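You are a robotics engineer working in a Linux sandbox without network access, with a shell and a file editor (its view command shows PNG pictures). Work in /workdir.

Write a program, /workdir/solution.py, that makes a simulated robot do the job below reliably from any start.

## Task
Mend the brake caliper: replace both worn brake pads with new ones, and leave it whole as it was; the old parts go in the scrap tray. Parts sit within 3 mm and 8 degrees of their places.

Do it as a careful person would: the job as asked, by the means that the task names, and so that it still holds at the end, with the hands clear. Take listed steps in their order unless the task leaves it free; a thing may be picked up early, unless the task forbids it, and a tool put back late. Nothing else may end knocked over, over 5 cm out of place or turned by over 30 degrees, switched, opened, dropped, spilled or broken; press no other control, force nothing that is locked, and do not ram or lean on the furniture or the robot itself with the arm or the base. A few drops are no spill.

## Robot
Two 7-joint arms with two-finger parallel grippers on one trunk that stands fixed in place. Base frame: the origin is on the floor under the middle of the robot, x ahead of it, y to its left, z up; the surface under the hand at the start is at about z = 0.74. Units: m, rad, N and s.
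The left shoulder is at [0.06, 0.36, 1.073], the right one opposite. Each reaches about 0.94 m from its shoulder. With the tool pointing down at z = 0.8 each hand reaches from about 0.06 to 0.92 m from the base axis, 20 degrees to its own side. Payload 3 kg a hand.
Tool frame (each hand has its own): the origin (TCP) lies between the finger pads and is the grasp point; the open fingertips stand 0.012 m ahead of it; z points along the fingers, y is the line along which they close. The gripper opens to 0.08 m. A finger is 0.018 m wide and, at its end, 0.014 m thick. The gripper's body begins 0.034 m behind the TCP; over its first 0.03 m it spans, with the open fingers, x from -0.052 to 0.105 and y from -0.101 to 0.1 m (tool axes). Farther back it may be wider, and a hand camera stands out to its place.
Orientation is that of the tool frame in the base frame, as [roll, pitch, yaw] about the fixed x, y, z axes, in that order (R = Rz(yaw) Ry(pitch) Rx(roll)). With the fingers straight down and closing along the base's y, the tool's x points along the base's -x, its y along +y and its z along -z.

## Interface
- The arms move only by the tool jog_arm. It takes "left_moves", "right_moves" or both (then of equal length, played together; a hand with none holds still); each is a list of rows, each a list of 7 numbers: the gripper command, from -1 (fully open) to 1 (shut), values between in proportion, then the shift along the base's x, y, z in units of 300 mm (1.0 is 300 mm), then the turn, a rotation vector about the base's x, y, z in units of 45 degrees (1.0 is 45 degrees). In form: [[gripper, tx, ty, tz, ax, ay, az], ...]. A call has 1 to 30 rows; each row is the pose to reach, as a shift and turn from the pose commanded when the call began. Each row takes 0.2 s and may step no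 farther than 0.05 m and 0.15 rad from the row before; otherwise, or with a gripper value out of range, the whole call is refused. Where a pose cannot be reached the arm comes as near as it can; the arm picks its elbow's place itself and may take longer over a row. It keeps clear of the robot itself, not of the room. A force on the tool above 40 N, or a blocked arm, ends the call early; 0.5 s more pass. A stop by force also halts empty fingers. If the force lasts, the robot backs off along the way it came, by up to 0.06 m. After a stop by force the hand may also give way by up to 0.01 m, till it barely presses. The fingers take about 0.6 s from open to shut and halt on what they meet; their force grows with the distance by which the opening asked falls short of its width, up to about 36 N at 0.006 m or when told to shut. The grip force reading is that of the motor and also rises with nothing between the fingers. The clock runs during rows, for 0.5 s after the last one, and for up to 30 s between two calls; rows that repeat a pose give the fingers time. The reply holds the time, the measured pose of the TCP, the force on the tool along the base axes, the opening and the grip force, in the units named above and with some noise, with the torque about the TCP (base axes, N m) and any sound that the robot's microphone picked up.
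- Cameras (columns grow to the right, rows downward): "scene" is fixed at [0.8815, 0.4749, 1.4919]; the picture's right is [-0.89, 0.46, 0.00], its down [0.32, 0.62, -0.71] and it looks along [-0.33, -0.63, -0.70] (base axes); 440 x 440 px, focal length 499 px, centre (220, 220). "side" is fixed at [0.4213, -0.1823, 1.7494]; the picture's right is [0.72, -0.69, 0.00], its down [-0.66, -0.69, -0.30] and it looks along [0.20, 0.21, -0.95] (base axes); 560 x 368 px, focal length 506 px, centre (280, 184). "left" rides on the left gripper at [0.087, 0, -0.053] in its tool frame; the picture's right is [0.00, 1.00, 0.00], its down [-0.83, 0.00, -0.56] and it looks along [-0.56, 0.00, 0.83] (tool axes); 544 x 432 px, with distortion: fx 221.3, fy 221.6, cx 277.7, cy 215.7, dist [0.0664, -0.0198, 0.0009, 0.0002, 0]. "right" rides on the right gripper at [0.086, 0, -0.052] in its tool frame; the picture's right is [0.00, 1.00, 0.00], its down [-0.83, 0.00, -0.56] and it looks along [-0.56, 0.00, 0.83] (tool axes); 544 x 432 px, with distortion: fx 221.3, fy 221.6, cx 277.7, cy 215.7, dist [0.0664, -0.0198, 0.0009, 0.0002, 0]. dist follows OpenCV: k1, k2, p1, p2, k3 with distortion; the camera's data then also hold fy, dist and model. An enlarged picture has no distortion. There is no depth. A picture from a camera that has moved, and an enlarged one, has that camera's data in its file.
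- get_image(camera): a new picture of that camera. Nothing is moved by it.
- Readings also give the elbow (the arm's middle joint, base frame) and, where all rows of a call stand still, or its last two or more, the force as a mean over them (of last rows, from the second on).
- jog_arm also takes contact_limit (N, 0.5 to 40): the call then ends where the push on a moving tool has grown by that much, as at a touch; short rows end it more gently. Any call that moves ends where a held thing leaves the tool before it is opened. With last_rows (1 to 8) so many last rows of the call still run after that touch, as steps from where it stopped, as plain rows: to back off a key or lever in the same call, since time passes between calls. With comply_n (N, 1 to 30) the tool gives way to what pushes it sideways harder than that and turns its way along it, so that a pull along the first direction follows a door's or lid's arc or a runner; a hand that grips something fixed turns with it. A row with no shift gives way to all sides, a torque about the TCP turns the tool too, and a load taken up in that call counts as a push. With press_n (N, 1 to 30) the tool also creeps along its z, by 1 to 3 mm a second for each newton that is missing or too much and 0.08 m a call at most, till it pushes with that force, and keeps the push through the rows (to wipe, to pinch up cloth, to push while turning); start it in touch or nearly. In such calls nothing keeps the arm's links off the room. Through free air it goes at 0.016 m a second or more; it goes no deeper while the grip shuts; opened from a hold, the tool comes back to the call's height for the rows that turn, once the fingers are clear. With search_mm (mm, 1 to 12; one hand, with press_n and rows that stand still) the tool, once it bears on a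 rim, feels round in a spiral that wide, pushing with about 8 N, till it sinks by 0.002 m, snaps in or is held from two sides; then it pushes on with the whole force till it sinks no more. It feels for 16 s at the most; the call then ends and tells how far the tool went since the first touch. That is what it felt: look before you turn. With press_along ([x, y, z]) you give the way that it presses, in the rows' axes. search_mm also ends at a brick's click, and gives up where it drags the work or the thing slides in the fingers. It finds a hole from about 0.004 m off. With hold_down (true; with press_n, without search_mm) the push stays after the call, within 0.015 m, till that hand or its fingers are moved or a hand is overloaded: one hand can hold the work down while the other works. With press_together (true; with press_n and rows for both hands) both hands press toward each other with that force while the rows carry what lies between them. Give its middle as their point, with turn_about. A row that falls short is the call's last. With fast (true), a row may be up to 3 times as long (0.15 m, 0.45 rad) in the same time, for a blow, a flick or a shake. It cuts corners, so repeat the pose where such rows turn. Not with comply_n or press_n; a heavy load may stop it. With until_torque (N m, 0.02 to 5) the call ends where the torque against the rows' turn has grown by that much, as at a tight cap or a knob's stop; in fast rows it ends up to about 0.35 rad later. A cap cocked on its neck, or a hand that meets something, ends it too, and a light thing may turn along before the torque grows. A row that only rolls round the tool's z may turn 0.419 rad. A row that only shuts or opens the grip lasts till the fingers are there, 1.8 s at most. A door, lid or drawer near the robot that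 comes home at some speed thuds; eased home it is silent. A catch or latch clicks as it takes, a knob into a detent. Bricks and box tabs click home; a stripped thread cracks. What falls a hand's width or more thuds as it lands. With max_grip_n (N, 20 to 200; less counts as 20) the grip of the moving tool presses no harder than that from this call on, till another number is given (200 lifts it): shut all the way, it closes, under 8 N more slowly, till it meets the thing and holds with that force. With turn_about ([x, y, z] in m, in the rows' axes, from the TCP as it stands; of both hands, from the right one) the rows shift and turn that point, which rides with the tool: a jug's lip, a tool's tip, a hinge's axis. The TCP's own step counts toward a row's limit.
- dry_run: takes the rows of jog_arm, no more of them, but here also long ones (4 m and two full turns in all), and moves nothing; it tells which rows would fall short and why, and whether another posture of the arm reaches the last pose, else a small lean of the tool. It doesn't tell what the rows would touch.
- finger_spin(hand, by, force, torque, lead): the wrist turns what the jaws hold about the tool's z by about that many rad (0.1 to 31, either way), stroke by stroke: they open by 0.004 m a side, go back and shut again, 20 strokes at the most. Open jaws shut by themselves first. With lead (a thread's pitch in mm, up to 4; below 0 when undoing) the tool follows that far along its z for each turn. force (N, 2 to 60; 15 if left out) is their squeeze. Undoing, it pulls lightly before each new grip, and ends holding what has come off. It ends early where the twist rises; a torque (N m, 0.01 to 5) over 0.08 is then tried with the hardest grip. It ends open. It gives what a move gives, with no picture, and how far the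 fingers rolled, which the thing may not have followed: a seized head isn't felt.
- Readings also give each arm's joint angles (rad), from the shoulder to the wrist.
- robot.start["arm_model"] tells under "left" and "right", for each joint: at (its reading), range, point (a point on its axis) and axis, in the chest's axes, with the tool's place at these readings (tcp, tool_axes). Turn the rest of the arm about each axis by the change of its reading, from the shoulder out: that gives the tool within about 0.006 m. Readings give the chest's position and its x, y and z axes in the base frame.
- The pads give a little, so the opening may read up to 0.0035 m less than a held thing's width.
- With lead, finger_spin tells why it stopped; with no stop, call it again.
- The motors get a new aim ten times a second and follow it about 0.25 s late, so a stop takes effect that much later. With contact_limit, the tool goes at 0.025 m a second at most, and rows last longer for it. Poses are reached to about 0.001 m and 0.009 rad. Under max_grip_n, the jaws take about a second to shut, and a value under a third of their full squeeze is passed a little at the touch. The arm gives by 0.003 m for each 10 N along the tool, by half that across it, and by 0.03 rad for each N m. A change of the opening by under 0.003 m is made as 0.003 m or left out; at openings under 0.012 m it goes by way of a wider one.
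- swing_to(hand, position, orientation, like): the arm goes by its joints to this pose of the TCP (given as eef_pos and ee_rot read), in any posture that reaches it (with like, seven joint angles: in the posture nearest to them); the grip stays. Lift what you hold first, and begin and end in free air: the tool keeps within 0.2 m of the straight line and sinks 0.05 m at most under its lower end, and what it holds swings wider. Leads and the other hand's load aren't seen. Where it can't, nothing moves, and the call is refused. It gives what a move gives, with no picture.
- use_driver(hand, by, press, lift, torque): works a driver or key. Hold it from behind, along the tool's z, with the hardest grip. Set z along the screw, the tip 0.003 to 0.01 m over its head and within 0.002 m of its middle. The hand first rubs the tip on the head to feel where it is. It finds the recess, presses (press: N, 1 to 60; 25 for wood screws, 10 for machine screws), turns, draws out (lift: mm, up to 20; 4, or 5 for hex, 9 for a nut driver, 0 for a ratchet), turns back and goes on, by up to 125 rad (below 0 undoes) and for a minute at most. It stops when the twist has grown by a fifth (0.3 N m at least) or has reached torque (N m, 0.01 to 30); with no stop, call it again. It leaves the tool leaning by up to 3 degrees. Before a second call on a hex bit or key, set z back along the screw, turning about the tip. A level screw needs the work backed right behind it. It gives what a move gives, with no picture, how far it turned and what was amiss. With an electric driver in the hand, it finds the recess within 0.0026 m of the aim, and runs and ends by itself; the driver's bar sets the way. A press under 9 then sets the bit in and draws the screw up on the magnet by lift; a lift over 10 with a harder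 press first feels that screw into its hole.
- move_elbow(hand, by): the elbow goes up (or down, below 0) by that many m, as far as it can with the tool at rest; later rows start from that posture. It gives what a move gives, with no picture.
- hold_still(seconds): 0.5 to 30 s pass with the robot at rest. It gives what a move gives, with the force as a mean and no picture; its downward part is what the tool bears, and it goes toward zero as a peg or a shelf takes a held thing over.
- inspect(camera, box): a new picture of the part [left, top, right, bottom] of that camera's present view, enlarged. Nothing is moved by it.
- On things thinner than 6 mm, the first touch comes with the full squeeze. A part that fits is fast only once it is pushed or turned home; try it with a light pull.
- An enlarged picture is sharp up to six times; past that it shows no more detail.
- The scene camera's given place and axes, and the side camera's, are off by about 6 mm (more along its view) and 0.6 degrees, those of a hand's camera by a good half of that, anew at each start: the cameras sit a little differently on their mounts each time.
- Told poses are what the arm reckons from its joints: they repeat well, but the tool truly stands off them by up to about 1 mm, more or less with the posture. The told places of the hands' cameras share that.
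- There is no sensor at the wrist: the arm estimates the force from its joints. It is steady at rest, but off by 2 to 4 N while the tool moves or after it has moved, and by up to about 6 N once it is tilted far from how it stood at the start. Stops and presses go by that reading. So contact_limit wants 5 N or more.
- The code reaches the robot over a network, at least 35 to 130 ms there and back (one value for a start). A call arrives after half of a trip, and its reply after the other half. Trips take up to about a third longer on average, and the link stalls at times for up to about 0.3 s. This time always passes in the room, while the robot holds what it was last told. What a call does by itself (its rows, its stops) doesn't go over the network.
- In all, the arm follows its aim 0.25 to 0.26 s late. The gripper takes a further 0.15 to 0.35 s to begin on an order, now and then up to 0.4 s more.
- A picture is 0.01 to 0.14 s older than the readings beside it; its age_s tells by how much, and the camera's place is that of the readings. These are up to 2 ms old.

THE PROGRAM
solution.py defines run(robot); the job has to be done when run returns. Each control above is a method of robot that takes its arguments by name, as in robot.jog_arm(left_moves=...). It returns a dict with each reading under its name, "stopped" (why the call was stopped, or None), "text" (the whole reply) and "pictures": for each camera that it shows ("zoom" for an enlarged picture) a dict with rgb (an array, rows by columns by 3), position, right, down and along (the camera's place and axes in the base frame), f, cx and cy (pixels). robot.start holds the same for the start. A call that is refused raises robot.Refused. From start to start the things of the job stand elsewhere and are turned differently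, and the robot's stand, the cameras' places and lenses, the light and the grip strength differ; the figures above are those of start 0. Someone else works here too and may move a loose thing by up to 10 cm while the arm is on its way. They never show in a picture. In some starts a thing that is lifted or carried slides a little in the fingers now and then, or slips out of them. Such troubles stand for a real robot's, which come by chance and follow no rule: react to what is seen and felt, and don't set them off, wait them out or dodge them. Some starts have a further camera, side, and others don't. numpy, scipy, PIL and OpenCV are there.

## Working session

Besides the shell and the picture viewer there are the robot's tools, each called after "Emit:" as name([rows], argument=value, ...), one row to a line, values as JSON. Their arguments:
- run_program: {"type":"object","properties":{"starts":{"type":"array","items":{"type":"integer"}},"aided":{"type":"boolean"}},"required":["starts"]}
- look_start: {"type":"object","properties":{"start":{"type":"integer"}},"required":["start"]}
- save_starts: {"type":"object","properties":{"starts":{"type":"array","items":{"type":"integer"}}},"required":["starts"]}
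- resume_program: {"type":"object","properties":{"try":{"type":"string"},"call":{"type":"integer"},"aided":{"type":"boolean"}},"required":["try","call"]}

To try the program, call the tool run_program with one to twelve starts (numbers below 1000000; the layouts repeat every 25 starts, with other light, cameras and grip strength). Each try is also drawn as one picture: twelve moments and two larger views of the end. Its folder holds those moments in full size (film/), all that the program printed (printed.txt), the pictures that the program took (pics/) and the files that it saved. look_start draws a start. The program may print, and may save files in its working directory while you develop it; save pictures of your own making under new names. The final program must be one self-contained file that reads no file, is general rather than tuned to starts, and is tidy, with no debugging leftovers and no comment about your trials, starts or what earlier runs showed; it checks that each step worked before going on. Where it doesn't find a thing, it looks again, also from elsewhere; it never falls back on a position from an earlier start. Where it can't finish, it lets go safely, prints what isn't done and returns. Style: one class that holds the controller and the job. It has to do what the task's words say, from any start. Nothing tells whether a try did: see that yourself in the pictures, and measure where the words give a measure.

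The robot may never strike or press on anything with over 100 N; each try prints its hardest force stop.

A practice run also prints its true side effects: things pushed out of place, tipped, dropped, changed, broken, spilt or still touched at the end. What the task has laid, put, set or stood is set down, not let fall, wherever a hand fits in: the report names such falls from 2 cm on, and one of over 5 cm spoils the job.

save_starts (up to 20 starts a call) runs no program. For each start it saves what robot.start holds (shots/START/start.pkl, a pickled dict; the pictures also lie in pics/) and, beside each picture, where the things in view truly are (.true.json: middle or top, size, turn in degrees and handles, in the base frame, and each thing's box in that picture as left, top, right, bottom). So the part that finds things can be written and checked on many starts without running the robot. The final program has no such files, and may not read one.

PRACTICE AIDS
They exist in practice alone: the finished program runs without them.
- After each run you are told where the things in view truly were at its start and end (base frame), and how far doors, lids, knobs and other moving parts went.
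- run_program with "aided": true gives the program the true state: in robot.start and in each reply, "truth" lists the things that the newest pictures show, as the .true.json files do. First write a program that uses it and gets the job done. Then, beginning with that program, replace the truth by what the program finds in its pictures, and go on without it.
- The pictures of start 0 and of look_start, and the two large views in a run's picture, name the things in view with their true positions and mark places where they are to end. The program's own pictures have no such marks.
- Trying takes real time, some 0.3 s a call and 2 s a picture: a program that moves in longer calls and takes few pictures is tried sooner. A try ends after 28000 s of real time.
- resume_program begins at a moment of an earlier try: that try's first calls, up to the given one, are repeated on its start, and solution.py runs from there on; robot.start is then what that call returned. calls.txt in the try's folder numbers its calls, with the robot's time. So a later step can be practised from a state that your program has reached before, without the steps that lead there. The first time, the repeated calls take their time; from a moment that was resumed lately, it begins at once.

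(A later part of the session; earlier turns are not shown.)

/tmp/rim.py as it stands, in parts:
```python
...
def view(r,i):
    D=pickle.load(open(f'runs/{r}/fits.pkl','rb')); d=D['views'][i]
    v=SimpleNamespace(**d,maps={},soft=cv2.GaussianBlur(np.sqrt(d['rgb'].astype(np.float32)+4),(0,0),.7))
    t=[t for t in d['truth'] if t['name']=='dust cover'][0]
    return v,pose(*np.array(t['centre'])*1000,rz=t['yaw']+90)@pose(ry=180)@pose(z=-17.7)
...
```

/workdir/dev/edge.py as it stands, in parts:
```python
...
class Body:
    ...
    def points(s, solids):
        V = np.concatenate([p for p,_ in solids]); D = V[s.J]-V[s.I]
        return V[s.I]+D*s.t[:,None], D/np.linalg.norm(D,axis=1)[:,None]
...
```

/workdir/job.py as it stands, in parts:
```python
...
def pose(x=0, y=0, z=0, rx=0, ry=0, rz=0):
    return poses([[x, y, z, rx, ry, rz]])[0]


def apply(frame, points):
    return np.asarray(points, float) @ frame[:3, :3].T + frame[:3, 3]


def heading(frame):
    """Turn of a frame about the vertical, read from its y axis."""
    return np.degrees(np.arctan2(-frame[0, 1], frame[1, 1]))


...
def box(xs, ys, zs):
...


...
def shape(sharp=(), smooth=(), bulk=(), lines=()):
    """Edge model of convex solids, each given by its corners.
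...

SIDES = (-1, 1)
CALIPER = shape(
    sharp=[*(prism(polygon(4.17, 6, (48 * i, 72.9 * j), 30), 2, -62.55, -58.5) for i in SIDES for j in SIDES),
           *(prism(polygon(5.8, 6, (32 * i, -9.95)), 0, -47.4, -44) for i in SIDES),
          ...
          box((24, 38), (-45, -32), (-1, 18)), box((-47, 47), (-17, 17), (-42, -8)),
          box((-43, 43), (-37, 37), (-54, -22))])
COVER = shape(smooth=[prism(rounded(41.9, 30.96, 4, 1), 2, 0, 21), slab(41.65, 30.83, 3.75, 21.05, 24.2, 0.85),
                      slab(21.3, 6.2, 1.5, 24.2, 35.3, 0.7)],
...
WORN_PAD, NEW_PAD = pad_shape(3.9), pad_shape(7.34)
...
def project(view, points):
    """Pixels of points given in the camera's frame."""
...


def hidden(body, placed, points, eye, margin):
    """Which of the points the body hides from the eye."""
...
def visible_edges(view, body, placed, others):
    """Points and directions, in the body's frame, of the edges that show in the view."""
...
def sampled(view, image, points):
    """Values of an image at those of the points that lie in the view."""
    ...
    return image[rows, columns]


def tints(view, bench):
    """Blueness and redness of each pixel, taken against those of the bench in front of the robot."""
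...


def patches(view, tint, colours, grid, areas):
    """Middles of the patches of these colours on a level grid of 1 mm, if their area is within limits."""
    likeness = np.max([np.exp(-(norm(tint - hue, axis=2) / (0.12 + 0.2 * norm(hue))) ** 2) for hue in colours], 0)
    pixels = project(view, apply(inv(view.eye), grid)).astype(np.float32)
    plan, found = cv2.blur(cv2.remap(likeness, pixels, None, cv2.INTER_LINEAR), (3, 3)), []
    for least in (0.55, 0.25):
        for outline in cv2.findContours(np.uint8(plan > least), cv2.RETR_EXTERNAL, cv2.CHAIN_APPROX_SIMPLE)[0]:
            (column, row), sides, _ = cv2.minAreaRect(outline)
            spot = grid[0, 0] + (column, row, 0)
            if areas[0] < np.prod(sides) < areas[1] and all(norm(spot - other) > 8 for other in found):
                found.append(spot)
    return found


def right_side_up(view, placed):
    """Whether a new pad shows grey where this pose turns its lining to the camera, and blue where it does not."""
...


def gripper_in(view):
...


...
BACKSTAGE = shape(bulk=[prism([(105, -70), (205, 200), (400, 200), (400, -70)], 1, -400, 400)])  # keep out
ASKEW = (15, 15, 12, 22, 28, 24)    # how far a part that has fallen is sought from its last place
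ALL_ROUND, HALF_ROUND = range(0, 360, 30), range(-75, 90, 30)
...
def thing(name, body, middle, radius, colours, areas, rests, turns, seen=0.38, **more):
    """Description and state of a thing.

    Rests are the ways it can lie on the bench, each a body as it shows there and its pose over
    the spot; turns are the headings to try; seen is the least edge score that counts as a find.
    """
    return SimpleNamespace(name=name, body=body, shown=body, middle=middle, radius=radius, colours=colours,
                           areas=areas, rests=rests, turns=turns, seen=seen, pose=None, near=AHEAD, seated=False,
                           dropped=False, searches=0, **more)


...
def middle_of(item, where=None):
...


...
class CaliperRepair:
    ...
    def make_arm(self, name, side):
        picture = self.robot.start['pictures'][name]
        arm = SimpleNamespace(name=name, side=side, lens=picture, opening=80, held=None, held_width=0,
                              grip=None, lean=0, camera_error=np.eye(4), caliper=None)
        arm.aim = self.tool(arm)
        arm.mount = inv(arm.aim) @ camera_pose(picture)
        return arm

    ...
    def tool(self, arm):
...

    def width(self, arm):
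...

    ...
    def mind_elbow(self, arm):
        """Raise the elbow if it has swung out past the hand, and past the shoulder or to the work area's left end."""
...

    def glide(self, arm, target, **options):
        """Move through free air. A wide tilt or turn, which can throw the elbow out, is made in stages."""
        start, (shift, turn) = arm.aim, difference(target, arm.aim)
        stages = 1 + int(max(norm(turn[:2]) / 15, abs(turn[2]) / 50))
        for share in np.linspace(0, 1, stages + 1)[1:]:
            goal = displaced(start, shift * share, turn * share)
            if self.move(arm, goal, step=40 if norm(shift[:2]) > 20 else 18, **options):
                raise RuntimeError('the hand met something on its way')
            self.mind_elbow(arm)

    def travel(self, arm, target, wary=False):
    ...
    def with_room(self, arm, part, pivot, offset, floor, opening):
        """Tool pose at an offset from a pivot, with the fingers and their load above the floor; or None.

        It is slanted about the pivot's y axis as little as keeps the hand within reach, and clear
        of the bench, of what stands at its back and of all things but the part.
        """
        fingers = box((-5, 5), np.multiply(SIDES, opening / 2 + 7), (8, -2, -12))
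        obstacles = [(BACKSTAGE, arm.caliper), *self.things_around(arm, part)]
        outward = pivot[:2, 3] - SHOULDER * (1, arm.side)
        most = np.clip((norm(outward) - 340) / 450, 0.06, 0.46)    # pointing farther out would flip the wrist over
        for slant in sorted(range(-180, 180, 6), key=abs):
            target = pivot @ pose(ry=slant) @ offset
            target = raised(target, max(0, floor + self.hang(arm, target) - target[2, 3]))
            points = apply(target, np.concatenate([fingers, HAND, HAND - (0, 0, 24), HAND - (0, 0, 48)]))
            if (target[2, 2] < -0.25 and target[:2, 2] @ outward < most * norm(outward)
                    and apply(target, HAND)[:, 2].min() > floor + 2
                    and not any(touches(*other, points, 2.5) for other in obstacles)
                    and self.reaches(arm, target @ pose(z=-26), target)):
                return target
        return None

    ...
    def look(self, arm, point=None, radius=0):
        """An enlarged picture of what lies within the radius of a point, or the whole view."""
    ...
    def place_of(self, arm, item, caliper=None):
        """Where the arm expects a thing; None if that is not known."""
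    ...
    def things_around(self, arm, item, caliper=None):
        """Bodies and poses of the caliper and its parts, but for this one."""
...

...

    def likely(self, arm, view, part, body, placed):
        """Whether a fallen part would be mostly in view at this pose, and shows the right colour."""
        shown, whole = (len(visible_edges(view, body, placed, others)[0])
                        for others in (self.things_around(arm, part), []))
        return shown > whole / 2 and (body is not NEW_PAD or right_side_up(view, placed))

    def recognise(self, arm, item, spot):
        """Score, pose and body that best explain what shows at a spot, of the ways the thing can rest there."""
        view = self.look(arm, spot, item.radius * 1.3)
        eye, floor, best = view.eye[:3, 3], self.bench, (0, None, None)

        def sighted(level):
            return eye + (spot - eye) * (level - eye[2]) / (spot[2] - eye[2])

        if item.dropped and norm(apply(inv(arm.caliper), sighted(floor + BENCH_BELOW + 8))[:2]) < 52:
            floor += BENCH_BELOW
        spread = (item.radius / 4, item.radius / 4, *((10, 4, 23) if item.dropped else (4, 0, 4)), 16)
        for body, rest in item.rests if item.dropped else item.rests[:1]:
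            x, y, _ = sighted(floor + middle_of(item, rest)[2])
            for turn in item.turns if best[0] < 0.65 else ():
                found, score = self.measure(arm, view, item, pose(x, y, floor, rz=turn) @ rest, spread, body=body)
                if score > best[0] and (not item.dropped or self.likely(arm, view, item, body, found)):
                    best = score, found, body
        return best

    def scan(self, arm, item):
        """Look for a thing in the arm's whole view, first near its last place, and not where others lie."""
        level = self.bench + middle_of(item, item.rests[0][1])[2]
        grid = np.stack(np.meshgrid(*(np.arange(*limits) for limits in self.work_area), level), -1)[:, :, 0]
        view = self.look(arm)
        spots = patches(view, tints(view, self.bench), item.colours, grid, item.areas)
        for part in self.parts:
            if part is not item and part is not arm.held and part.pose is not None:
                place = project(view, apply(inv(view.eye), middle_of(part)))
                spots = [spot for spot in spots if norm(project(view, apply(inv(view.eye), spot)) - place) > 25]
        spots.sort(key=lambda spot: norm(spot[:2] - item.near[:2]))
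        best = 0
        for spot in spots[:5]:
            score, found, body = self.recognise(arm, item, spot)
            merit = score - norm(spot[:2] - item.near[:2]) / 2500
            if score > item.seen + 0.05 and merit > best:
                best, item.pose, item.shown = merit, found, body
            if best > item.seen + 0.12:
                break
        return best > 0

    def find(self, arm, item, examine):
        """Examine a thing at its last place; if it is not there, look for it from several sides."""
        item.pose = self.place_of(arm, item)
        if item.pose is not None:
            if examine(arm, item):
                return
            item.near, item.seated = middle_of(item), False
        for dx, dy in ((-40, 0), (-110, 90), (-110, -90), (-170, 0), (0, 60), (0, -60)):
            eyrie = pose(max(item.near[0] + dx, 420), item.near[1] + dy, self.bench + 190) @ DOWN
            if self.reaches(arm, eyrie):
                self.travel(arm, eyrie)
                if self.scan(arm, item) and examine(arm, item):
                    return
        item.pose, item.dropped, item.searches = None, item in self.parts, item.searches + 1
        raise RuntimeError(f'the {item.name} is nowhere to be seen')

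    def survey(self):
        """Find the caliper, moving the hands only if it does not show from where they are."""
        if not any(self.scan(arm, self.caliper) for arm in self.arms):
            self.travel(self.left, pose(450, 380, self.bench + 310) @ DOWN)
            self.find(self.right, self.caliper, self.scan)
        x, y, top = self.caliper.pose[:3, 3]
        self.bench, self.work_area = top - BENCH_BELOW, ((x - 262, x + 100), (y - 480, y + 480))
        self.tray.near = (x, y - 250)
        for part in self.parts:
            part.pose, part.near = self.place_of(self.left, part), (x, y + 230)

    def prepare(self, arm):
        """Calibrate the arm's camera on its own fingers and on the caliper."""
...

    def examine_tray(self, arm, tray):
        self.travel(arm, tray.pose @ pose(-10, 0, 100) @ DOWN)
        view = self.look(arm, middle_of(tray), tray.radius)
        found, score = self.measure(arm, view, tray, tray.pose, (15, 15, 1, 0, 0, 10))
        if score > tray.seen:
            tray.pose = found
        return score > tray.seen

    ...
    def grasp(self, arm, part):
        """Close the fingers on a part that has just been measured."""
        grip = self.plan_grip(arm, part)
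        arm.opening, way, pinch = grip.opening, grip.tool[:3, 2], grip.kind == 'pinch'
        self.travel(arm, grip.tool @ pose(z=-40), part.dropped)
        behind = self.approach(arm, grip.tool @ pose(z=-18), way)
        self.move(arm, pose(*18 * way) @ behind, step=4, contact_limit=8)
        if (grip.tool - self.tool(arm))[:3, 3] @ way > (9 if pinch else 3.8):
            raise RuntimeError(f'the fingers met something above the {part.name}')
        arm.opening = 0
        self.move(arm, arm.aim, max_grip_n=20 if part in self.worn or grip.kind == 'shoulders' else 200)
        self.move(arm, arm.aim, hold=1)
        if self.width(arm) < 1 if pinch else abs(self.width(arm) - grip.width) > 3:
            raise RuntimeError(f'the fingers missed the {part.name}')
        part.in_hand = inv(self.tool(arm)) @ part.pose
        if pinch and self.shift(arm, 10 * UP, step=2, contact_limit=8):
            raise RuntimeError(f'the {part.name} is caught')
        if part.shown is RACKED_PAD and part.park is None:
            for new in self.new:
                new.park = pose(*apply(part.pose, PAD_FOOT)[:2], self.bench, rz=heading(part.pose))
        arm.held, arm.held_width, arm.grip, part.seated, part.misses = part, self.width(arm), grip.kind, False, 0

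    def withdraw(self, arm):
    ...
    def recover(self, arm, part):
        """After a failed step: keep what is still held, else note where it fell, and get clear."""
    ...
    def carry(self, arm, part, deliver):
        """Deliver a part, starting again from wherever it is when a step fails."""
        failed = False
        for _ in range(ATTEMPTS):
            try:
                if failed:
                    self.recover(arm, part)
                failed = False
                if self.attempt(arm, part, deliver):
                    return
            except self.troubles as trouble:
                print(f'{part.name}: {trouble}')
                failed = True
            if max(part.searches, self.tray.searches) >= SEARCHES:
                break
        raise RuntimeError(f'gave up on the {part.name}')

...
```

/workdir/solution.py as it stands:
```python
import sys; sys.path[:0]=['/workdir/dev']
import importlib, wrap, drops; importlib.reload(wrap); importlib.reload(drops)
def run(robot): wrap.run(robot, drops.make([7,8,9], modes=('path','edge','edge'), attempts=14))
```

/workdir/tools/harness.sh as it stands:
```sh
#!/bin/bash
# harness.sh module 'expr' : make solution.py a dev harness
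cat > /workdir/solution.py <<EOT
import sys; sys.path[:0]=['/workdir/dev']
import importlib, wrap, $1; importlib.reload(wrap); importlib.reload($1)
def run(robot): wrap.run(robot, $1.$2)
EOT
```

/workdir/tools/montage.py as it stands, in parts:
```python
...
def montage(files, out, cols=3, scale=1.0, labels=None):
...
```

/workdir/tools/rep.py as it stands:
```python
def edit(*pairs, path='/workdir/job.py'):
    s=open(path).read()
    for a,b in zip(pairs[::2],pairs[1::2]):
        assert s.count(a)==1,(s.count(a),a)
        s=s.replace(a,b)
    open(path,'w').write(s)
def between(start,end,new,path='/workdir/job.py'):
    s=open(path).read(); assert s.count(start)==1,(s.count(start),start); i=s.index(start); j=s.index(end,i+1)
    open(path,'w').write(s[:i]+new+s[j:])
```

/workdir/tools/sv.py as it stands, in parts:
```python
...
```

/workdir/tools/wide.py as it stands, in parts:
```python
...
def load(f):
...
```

```bash
cd /workdir; cat > /tmp/col2.py <<'EOF'
import pickle, numpy as np, sys
sys.path[:0]=['/workdir']
import job as J
from numpy.linalg import norm
np.set_printoptions(precision=2,suppress=True,linewidth=200)
rows=pickle.load(open('/tmp/col.pkl','rb'))
COL={'COVER':[J.GREY],'PIN':[J.GREY],'SPRING':[J.GREY],'WORN_PAD':[J.GREY,J.RUST],'NEW_PAD':[J.BRIGHT_BLUE],'RACKED_PAD':[J.BRIGHT_BLUE]}
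for nm,c in COL.items():
    for lab,sel in (('true',lambda d:d<15),('false',lambda d:d>=50)):
        R=[x for x in rows if x[0]==nm and sel(x[1]) and x[2]>.43]
        if not R: continue
        d=np.array([min(norm(x[7]-h)/(0.12+0.2*norm(h)) for h in c) for x in R])
        print(nm,lab,len(R),np.percentile(d,[0,10,25,50,75,90,100]),'pass<1.3: %.2f  <1.6: %.2f <2: %.2f'%((d<1.3).mean(),(d<1.6).mean(),(d<2).mean()))
        if lab=='true':
            for i in np.argsort(-d)[:3]: print('     worst',R[i][8],R[i][9],'%.2f'%R[i][2],R[i][7],'%.2f'%d[i])
        else:
            for i in [i for i in np.argsort([-x[2] for x in R]) if d[i]<1.6][:6]: print('     passes',R[i][8],R[i][9],'%.2f'%R[i][2],R[i][7],'%.2f'%d[i],'in %.2f'%R[i][3],int(R[i][1]))
EOF
python3 /tmp/col2.py
```

```text
COVER true 62 [0.03 0.11 0.15 0.25 0.4  0.63 0.73] pass<1.3: 1.00  <1.6: 1.00 <2: 1.00
     worst 043_start236 90 0.69 [ 0.26 -0.07] 0.73
     worst 043_start234 52 0.59 [ 0.51 -0.21] 0.70
     worst 037_start103 4 0.71 [ 0.47 -0.26] 0.69
COVER false 183 [0.05 0.22 0.5  0.95 1.78 3.3  4.11] pass<1.3: 0.60  <1.6: 0.64 <2: 0.79
     passes 043_start231 48 0.74 [ 0.43 -0.2 ] 0.36 in 1.00 999
     passes 037_start107 17 0.70 [ 0.46 -0.21] 0.49 in 1.00 963
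     passes 037_start110 36 0.66 [ 0.35 -0.15] 0.17 in 1.00 916
     passes 037_start110 230 0.66 [ 0.36 -0.14] 0.13 in 1.00 917
     passes 037_start110 78 0.63 [ 0.41 -0.17] 0.17 in 1.00 943
     passes 037_start110 249 0.63 [ 0.44 -0.17] 0.29 in 1.00 903
PIN true 11 [0.23 0.38 0.44 0.56 0.64 0.76 1.19] pass<1.3: 1.00  <1.6: 1.00 <2: 1.00
     worst 035_start57 9 0.61 [ 0.16 -0.07] 1.19
     worst 038_start129 10 0.53 [ 0.49 -0.26] 0.76
     worst 036_start76 50 0.54 [ 0.25 -0.09] 0.68
PIN false 22 [0.15 0.2  0.32 1.2  2.77 3.66 5.85] pass<1.3: 0.59  <1.6: 0.59 <2: 0.68
     passes 035_start50 21 0.66 [ 0.24 -0.11] 0.71 in 1.00 999
     passes 035_start58 14 0.63 [ 0.32 -0.13] 0.31 in 1.00 999
     passes 035_start51 86 0.56 [ 0.59 -0.26] 1.19 in 1.00 124
     passes 043_start236 69 0.55 [ 0.6  -0.26] 1.21 in 1.00 127
     passes 036_start76 20 0.51 [ 0.16 -0.06] 1.18 in 1.00 999
     passes 035_start51 75 0.50 [ 0.43 -0.18] 0.28 in 1.00 999
SPRING true 37 [0.1  0.2  0.26 0.42 0.82 1.06 1.91] pass<1.3: 0.95  <1.6: 0.97 <2: 1.00
     worst 035_start53 65 0.84 [ 0.01 -0.03] 1.91
     worst 037_start108 17 0.86 [ 0.1  -0.04] 1.49
     worst 037_start101 34 0.59 [ 0.15 -0.06] 1.20
SPRING false 28 [0.05 0.66 1.02 2.24 2.89 3.32 4.01] pass<1.3: 0.36  <1.6: 0.39 <2: 0.46
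     passes 035_start60 46 0.64 [ 0.18 -0.06] 1.08 in 0.72 370
     passes 035_start60 45 0.60 [ 0.37 -0.14] 0.05 in 0.60 369
     passes 035_start58 30 0.57 [ 0.53 -0.24] 0.86 in 1.00 999
     passes 035_start58 64 0.55 [ 0.48 -0.24] 0.68 in 1.00 999
     passes 035_start58 80 0.53 [ 0.49 -0.22] 0.61 in 1.00 999
     passes 035_start58 103 0.53 [ 0.62 -0.28] 1.34 in 1.00 201
WORN_PAD true 23 [0.05 0.25 0.37 0.79 1.06 1.3  1.58] pass<1.3: 0.87  <1.6: 1.00 <2: 1.00
     worst 033_start35 23 0.54 [0.05 0.05] 1.58
     worst 033_start28 17 0.59 [0.02 0.07] 1.40
     worst 033_start28 13 0.58 [ 0.14 -0.03] 1.32
WORN_PAD false 10 [0.32 0.47 0.61 0.92 3.19 3.48 3.53] pass<1.3: 0.60  <1.6: 0.60 <2: 0.60
     passes 032_start26 28 0.62 [ 0.32 -0.13] 0.32 in 0.88 144
     passes 032_start35 38 0.50 [ 0.27 -0.15] 0.56 in 1.00 101
     passes 032_start31 31 0.48 [ 0.28 -0.14] 0.49 in 1.00 999
     passes 032_start32 22 0.46 [ 0.21 -0.16] 0.85 in 1.00 98
     passes 032_start26 19 0.46 [ 0.52 -0.2 ] 0.76 in 1.00 109
     passes 032_start35 33 0.46 [-0.08  0.04] 0.98 in 1.00 999
NEW_PAD true 44 [0.03 0.09 0.12 0.22 0.47 0.72 2.21] pass<1.3: 0.98  <1.6: 0.98 <2: 0.98
     worst 033_start31 56 0.44 [ 0.51 -0.2 ] 2.21
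     worst 032_start32 39 0.89 [ 0.93 -0.34] 1.13
     worst 040_start160 29 0.89 [ 1.03 -0.4 ] 0.85
NEW_PAD false 5 [0.8  0.83 0.86 0.89 0.96 1.01 1.04] pass<1.3: 1.00  <1.6: 1.00 <2: 1.00
     passes 040_start153 29 0.53 [ 0.93 -0.47] 1.04 in 1.00 187
     passes 033_start31 59 0.53 [ 0.99 -0.49] 0.89 in 1.00 77
     passes 040_start153 41 0.52 [ 1.02 -0.52] 0.80 in 1.00 74
     passes 032_start31 57 0.48 [ 1.   -0.49] 0.86 in 1.00 86
     passes 033_start31 34 0.47 [ 0.96 -0.47] 0.96 in 1.00 91
RACKED_PAD true 102 [0.01 0.11 0.17 0.3  0.44 0.53 0.95] pass<1.3: 1.00  <1.6: 1.00 <2: 1.00
     worst 038_start134 25 0.62 [ 1.05 -0.3 ] 0.95
     worst 032_start32 49 0.53 [ 1.64 -0.7 ] 0.80
     worst 033_start32 42 0.54 [ 1.63 -0.67] 0.74
```

```bash
cd /workdir; python3 tools/sv.py 4 0.55 035_start51:86 043_start236:69 035_start60:46 035_start58:30,103 032_start26:28 032_start35:38 040_start153:29 033_start31:59 036_start76:20 032_start32:22 035_start51:75
```

```text
(no output)
```

View /tmp/a.png

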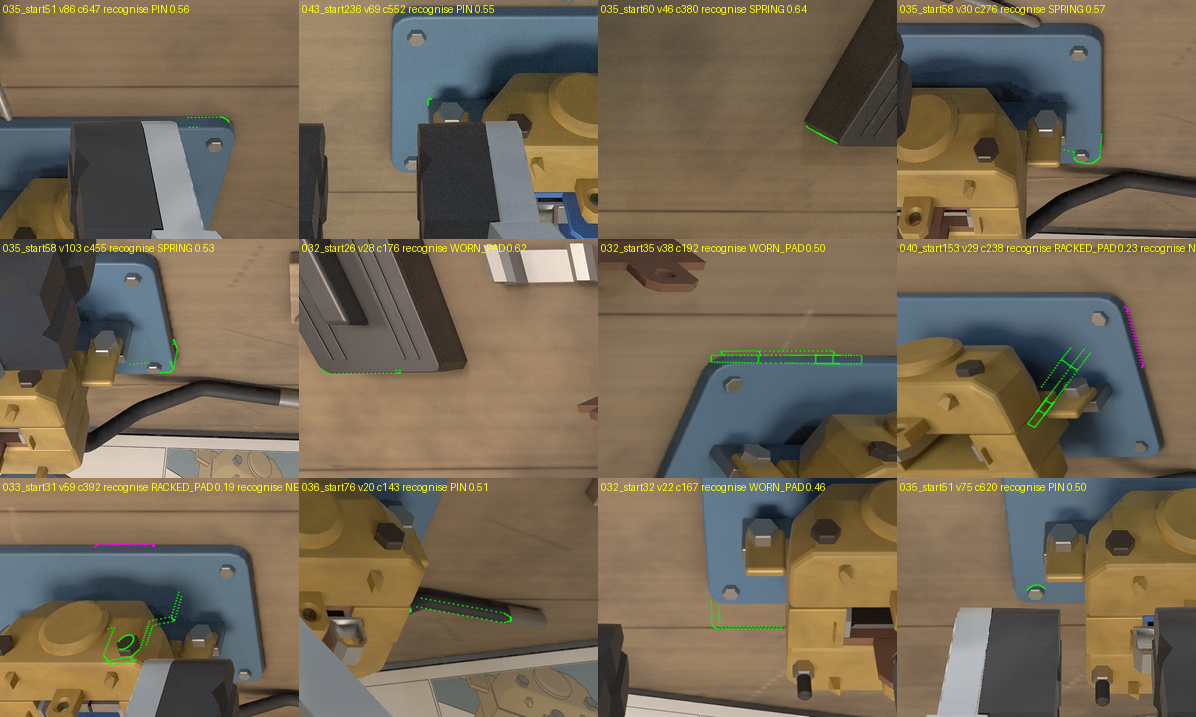

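```bash
cd /workdir; cat > /tmp/h.py <<'EOF'
import sys; sys.path[:0]=['/workdir','/workdir/tools']
import pickle, numpy as np, cv2, job as J
from numpy.linalg import inv
from types import SimpleNamespace as NS
from montage import montage
np.set_printoptions(precision=1,suppress=True)
D=pickle.load(open('runs/043_start229/fits.pkl','rb'))
C=[w for f in D['fits'] if f['k']==57 for n,w in f['others'] if n=='CALIPER'][0]
# centre line by minimal brightness across three views
views=[NS(**D['views'][k]) for k in (54,57,58)]
for y in range(40,170,10):
    best=[]
    G=np.array([(x,y,z) for x in np.arange(20,120,1.) for z in np.arange(-70,0,1.)])
    cost=np.zeros(len(G))
    for v in views:
        g=cv2.GaussianBlur(v.rgb.astype(np.float32),(0,0),6); d=g[...,0]/np.median(g[...,0])
        px=np.rint(J.project(v,J.apply(inv(v.eye)@C,G))).astype(int); ok=((px>=0)&(px<v.rgb.shape[1::-1])).all(1)
        cost+=np.where(ok,d[px[:,1].clip(0,d.shape[0]-1),px[:,0].clip(0,d.shape[1]-1)],1)
    print(y,G[cost.argmin()],cost.min().round(2))
EOF
python3 /tmp/h.py
```

```text
40 [ 47.  40. -67.] 1.22
50 [34. 50. -6.] 0.86
60 [21. 60. -1.] 0.78
70 [ 77.  70. -54.] 0.91
80 [ 80.  80. -61.] 0.85
90 [ 85.  90. -69.] 0.77
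100 [ 84. 100. -70.] 0.79
110 [ 86. 110. -70.] 0.92
120 [ 89. 120. -70.] 0.9
130 [ 91. 130. -70.] 0.92
140 [ 91. 140. -67.] 0.9
150 [ 97. 150. -70.] 1.02
160 [ 93. 160. -68.] 1.97
```

```bash
cd /workdir; cat > /tmp/h.py <<'EOF'
import sys; sys.path[:0]=['/workdir','/workdir/tools']
import pickle, numpy as np, cv2, job as J
from numpy.linalg import inv
from types import SimpleNamespace as NS
from montage import montage
np.set_printoptions(precision=1,suppress=True)
V=[]
for r,ks in (('043_start229',(53,54,57,58,59,56)),('036_start76',(20,)),('035_start58',(30,103)),('040_start153',(29,))):
    D=pickle.load(open(f'runs/{r}/fits.pkl','rb'))
    for k in ks:
        C=[w for f in D['fits'] if f['k']==k for n,w in f['others'] if n=='CALIPER'][0]; V.append((NS(**D['views'][k]),C))
G_=[]
path=[]
for y in range(30,170,10):
    G=np.array([(x,y,z) for x in np.arange(48,120,1.) for z in np.arange(-68,-5,1.)])
    cost=np.zeros(len(G)); n=np.zeros(len(G))
    for v,C in V:
        g=cv2.GaussianBlur(v.rgb.astype(np.float32),(0,0),5); d=g[...,0]/np.median(g[...,0])
        P=J.apply(C,G); px=np.rint(J.project(v,J.apply(inv(v.eye),P))).astype(int); ok=((px>=0)&(px<v.rgb.shape[1::-1])).all(1)
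        ok&=~J.hidden(J.CALIPER,C,P,v.eye[:3,3],0)
        cost+=np.where(ok,d[px[:,1].clip(0,d.shape[0]-1),px[:,0].clip(0,d.shape[1]-1)].clip(0,1),.55); n+=ok
    i=cost.argmin(); print(y,G[i],(cost.min()/len(V)).round(2),n[i]); path.append(G[i])
ims=[]
for v,C in V:
    im=((v.rgb/255.)**.75*255).astype(np.uint8).copy()
    for x,y in J.project(v,J.apply(inv(v.eye)@C,path)): cv2.circle(im,(int(x),int(y)),4,(0,255,0),-1)
    ims.append(im)
montage(ims,'/tmp/a.png',5,.45,['']*len(ims))
EOF
python3 /tmp/h.py
```

```text
30 [ 50.  30. -43.] 0.48 2.0
40 [ 58.  40. -27.] 0.47 3.0
50 [ 67.  50. -36.] 0.38 5.0
60 [ 73.  60. -45.] 0.37 6.0
70 [ 76.  70. -53.] 0.37 7.0
80 [ 78.  80. -58.] 0.35 7.0
90 [ 81.  90. -64.] 0.31 8.0
100 [ 81. 100. -67.] 0.28 9.0
110 [ 84. 110. -68.] 0.32 8.0
120 [ 86. 120. -67.] 0.33 9.0
130 [ 90. 130. -68.] 0.33 9.0
140 [ 91. 140. -67.] 0.32 9.0
150 [ 95. 150. -68.] 0.4 8.0
160 [119. 160.  -8.] 0.62 3.0
```

View /tmp/a.png

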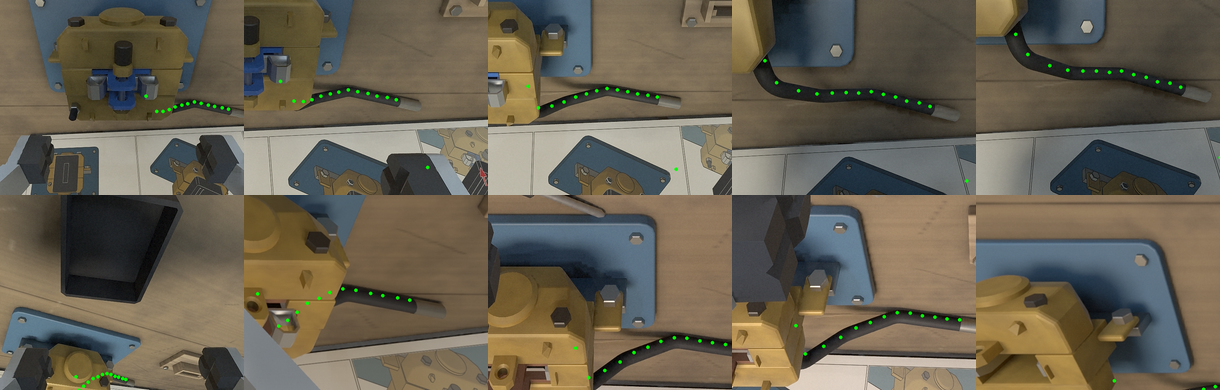

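```bash
cd /workdir; cat > /tmp/e.py <<'EOF'
import sys; sys.path.insert(0,'/workdir/tools')
from rep import *
edit('''SIDES = (-1, 1)
CALIPER = shape(''','''SIDES = (-1, 1)
HOSE = [box(*3 * [(-7, 7)]) + point for point in ((64, 44, -30), (81, 97, -66), (98, 166, -66))]
CALIPER = shape(''',
'''          box((-43, 43), (-37, 37), (-54, -22))])
''','''          box((-43, 43), (-37, 37), (-54, -22)), np.concatenate(HOSE[:2]), np.concatenate(HOSE[1:])])
''',
'''def patches(view, tint, colours, grid, areas):
    """Middles of the patches of these colours on a level grid of 1 mm, if their area is within limits."""
    likeness = np.max([np.exp(-(norm(tint - hue, axis=2) / (0.12 + 0.2 * norm(hue))) ** 2) for hue in colours], 0)
    pixels = project(view, apply(inv(view.eye), grid)).astype(np.float32)
    plan, found = cv2.blur(cv2.remap(likeness, pixels, None, cv2.INTER_LINEAR), (3, 3)), []
''','''def likeness(tint, colours):
    """How near (up to 1) a tint comes to one of these colours."""
    return np.max([np.exp(-(norm(tint - hue, axis=-1) / (0.12 + 0.2 * norm(hue))) ** 2) for hue in colours], 0)


def patches(view, colours, grid, areas):
    """Middles of the patches of these colours on a level grid of 1 mm, if their area is within limits."""
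    pixels = project(view, apply(inv(view.eye), grid)).astype(np.float32)
    plan, found = cv2.blur(cv2.remap(likeness(view.tint, colours), pixels, None, cv2.INTER_LINEAR), (3, 3)), []
''',
'''ASKEW = (''','''TRAY_WALLS = shape(bulk=[*(box((52 * i, 73 * i), (-90, 90), (-5, 28)) for i in SIDES),     # with room to spare
                         *(box((-70, 70), (72 * i, 93 * i), (-5, 28)) for i in SIDES)])
ASKEW = (''',
'''        obstacles = [(BACKSTAGE, arm.caliper), *self.things_around(arm, part)]
''','''        obstacles = [(BACKSTAGE, arm.caliper), *self.things_around(arm, part)]
        if self.tray.pose is not None:
            obstacles.append((TRAY_WALLS, self.tray.pose))
''',
'''    def likely(self, arm, view, part, body, placed):
        """Whether a fallen part would be mostly in view at this pose, and shows the right colour."""
        shown, whole = (len(visible_edges(view, body, placed, others)[0])
                        for others in (self.things_around(arm, part), []))
        return shown > whole / 2 and (body is not NEW_PAD or right_side_up(view, placed))

    def recognise(self, arm, item, spot):
''','''    def likely(self, arm, view, part, body, placed):
        """Whether a fallen part at this pose would be mostly in the whole view, and its colour shows there."""
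        shown, whole = (len(visible_edges(view, body, placed, others)[0])
                        for others in ([gripper_in(view), *self.things_around(arm, part)], []))
        inside = sampled(view, view.tint, apply(placed, 0.7 * body.points + 0.3 * body.points.mean(0)))
        return (shown > whole / 2 and len(inside) > 0.75 * len(body.points)
                and likeness(np.median(inside, 0), part.colours) > 0.07
                and (body is not NEW_PAD or right_side_up(view, placed)))

    def recognise(self, arm, item, spot, overview):
''',
'''self.likely(arm, view, item, body, found)''','''self.likely(arm, overview, item, body, found)''',
'''        view = self.look(arm)
        spots = patches(view, tints(view, self.bench), item.colours, grid, item.areas)
''','''        view = self.look(arm)
        view.tint = tints(view, self.bench)
        spots = patches(view, item.colours, grid, item.areas)
''',
'''self.recognise(arm, item, spot)
''','''self.recognise(arm, item, spot, view)
''',
'''        """Find the caliper, moving the hands only if it does not show from where they are."""
''','''        """Find the caliper, moving the hands only if it does not show from where they are, and note the tray."""
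''',
'''            part.pose, part.near = self.place_of(self.left, part), (x, y + 230)
''','''            part.pose, part.near = self.place_of(self.left, part), (x, y + 230)
        self.scan(self.right, self.tray)
''',
'''        arm.aim = self.tool(arm)
        self.mind_elbow(arm)
        part.misses''','''        self.mind_elbow(arm)
        part.misses''',
'''                    self.recover(arm, part)
''','''                    self.recover(arm, part)
                    arm.aim = self.tool(arm)
''')
EOF
python3 /tmp/e.py; awk 'length>120' job.py; python3 -c "import job"; grep -n "right_side_up" -A4 job.py | head -8
```

```text
383:def right_side_up(view, placed):
384-    """Whether a new pad shows grey where this pose turns its lining to the camera, and blue where it does not."""
385-    red, _, blue = sampled(view, view.rgb, apply(placed, box((1.8,), range(-9, 10), range(-26, -14)))).sum(0)
386-    return (blue < 1.3 * red) == (apply(inv(placed), view.eye[:3, 3])[0] > 0)
387-
--
740:                and (body is not NEW_PAD or right_side_up(view, placed)))
741-
```

```bash
cd /workdir; cat > /tmp/e.py <<'EOF'
import sys; sys.path.insert(0,'/workdir/tools')
from rep import *
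edit('''    def examine_tray(self, arm, tray):
''','''    def examine_tray(self, arm, tray):
        tray.pose = pose(*tray.pose[:2, 3], self.bench, rz=heading(tray.pose))
''',
'''                           dropped=False, searches=0, **more)''','''                           dropped=False, searches=0, decoys=[], **more)''',
'''                and likeness(np.median(inside, 0), part.colours) > 0.07
''','''                and likeness(np.median(inside, 0), part.colours) > 0.07
                and all(norm(middle_of(part, placed) - decoy) > 20 for decoy in part.decoys)
''',
'''        item.pose, item.dropped, item.searches = None, item in self.parts, item.searches + 1
''','''        item.pose, item.dropped, item.searches, item.decoys = None, item in self.parts, item.searches + 1, []
''',
'''        if self.width(arm) < 1 if pinch else abs(self.width(arm) - grip.width) > 3:
''','''        if self.width(arm) < 1 and part.dropped and part.misses % 3 == 2:   # something else was taken for the part
            part.decoys, part.pose = [*part.decoys, middle_of(part)], None
        if self.width(arm) < 1 or not pinch and abs(self.width(arm) - grip.width) > 3:
''',
'''        arm.held, arm.held_width, arm.grip, part.seated, part.misses = part, self.width(arm), grip.kind, False, 0
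''','''        arm.held, arm.held_width, arm.grip = part, self.width(arm), grip.kind
        part.seated, part.misses, part.decoys = False, 0, []
''')
EOF
python3 /tmp/e.py; awk 'length>120' job.py; python3 -c "import job"; tools/harness.sh drops "make([2,3,4], modes=('path','far','edge'), attempts=14, stop=5)"
```

```text
(no output)
```

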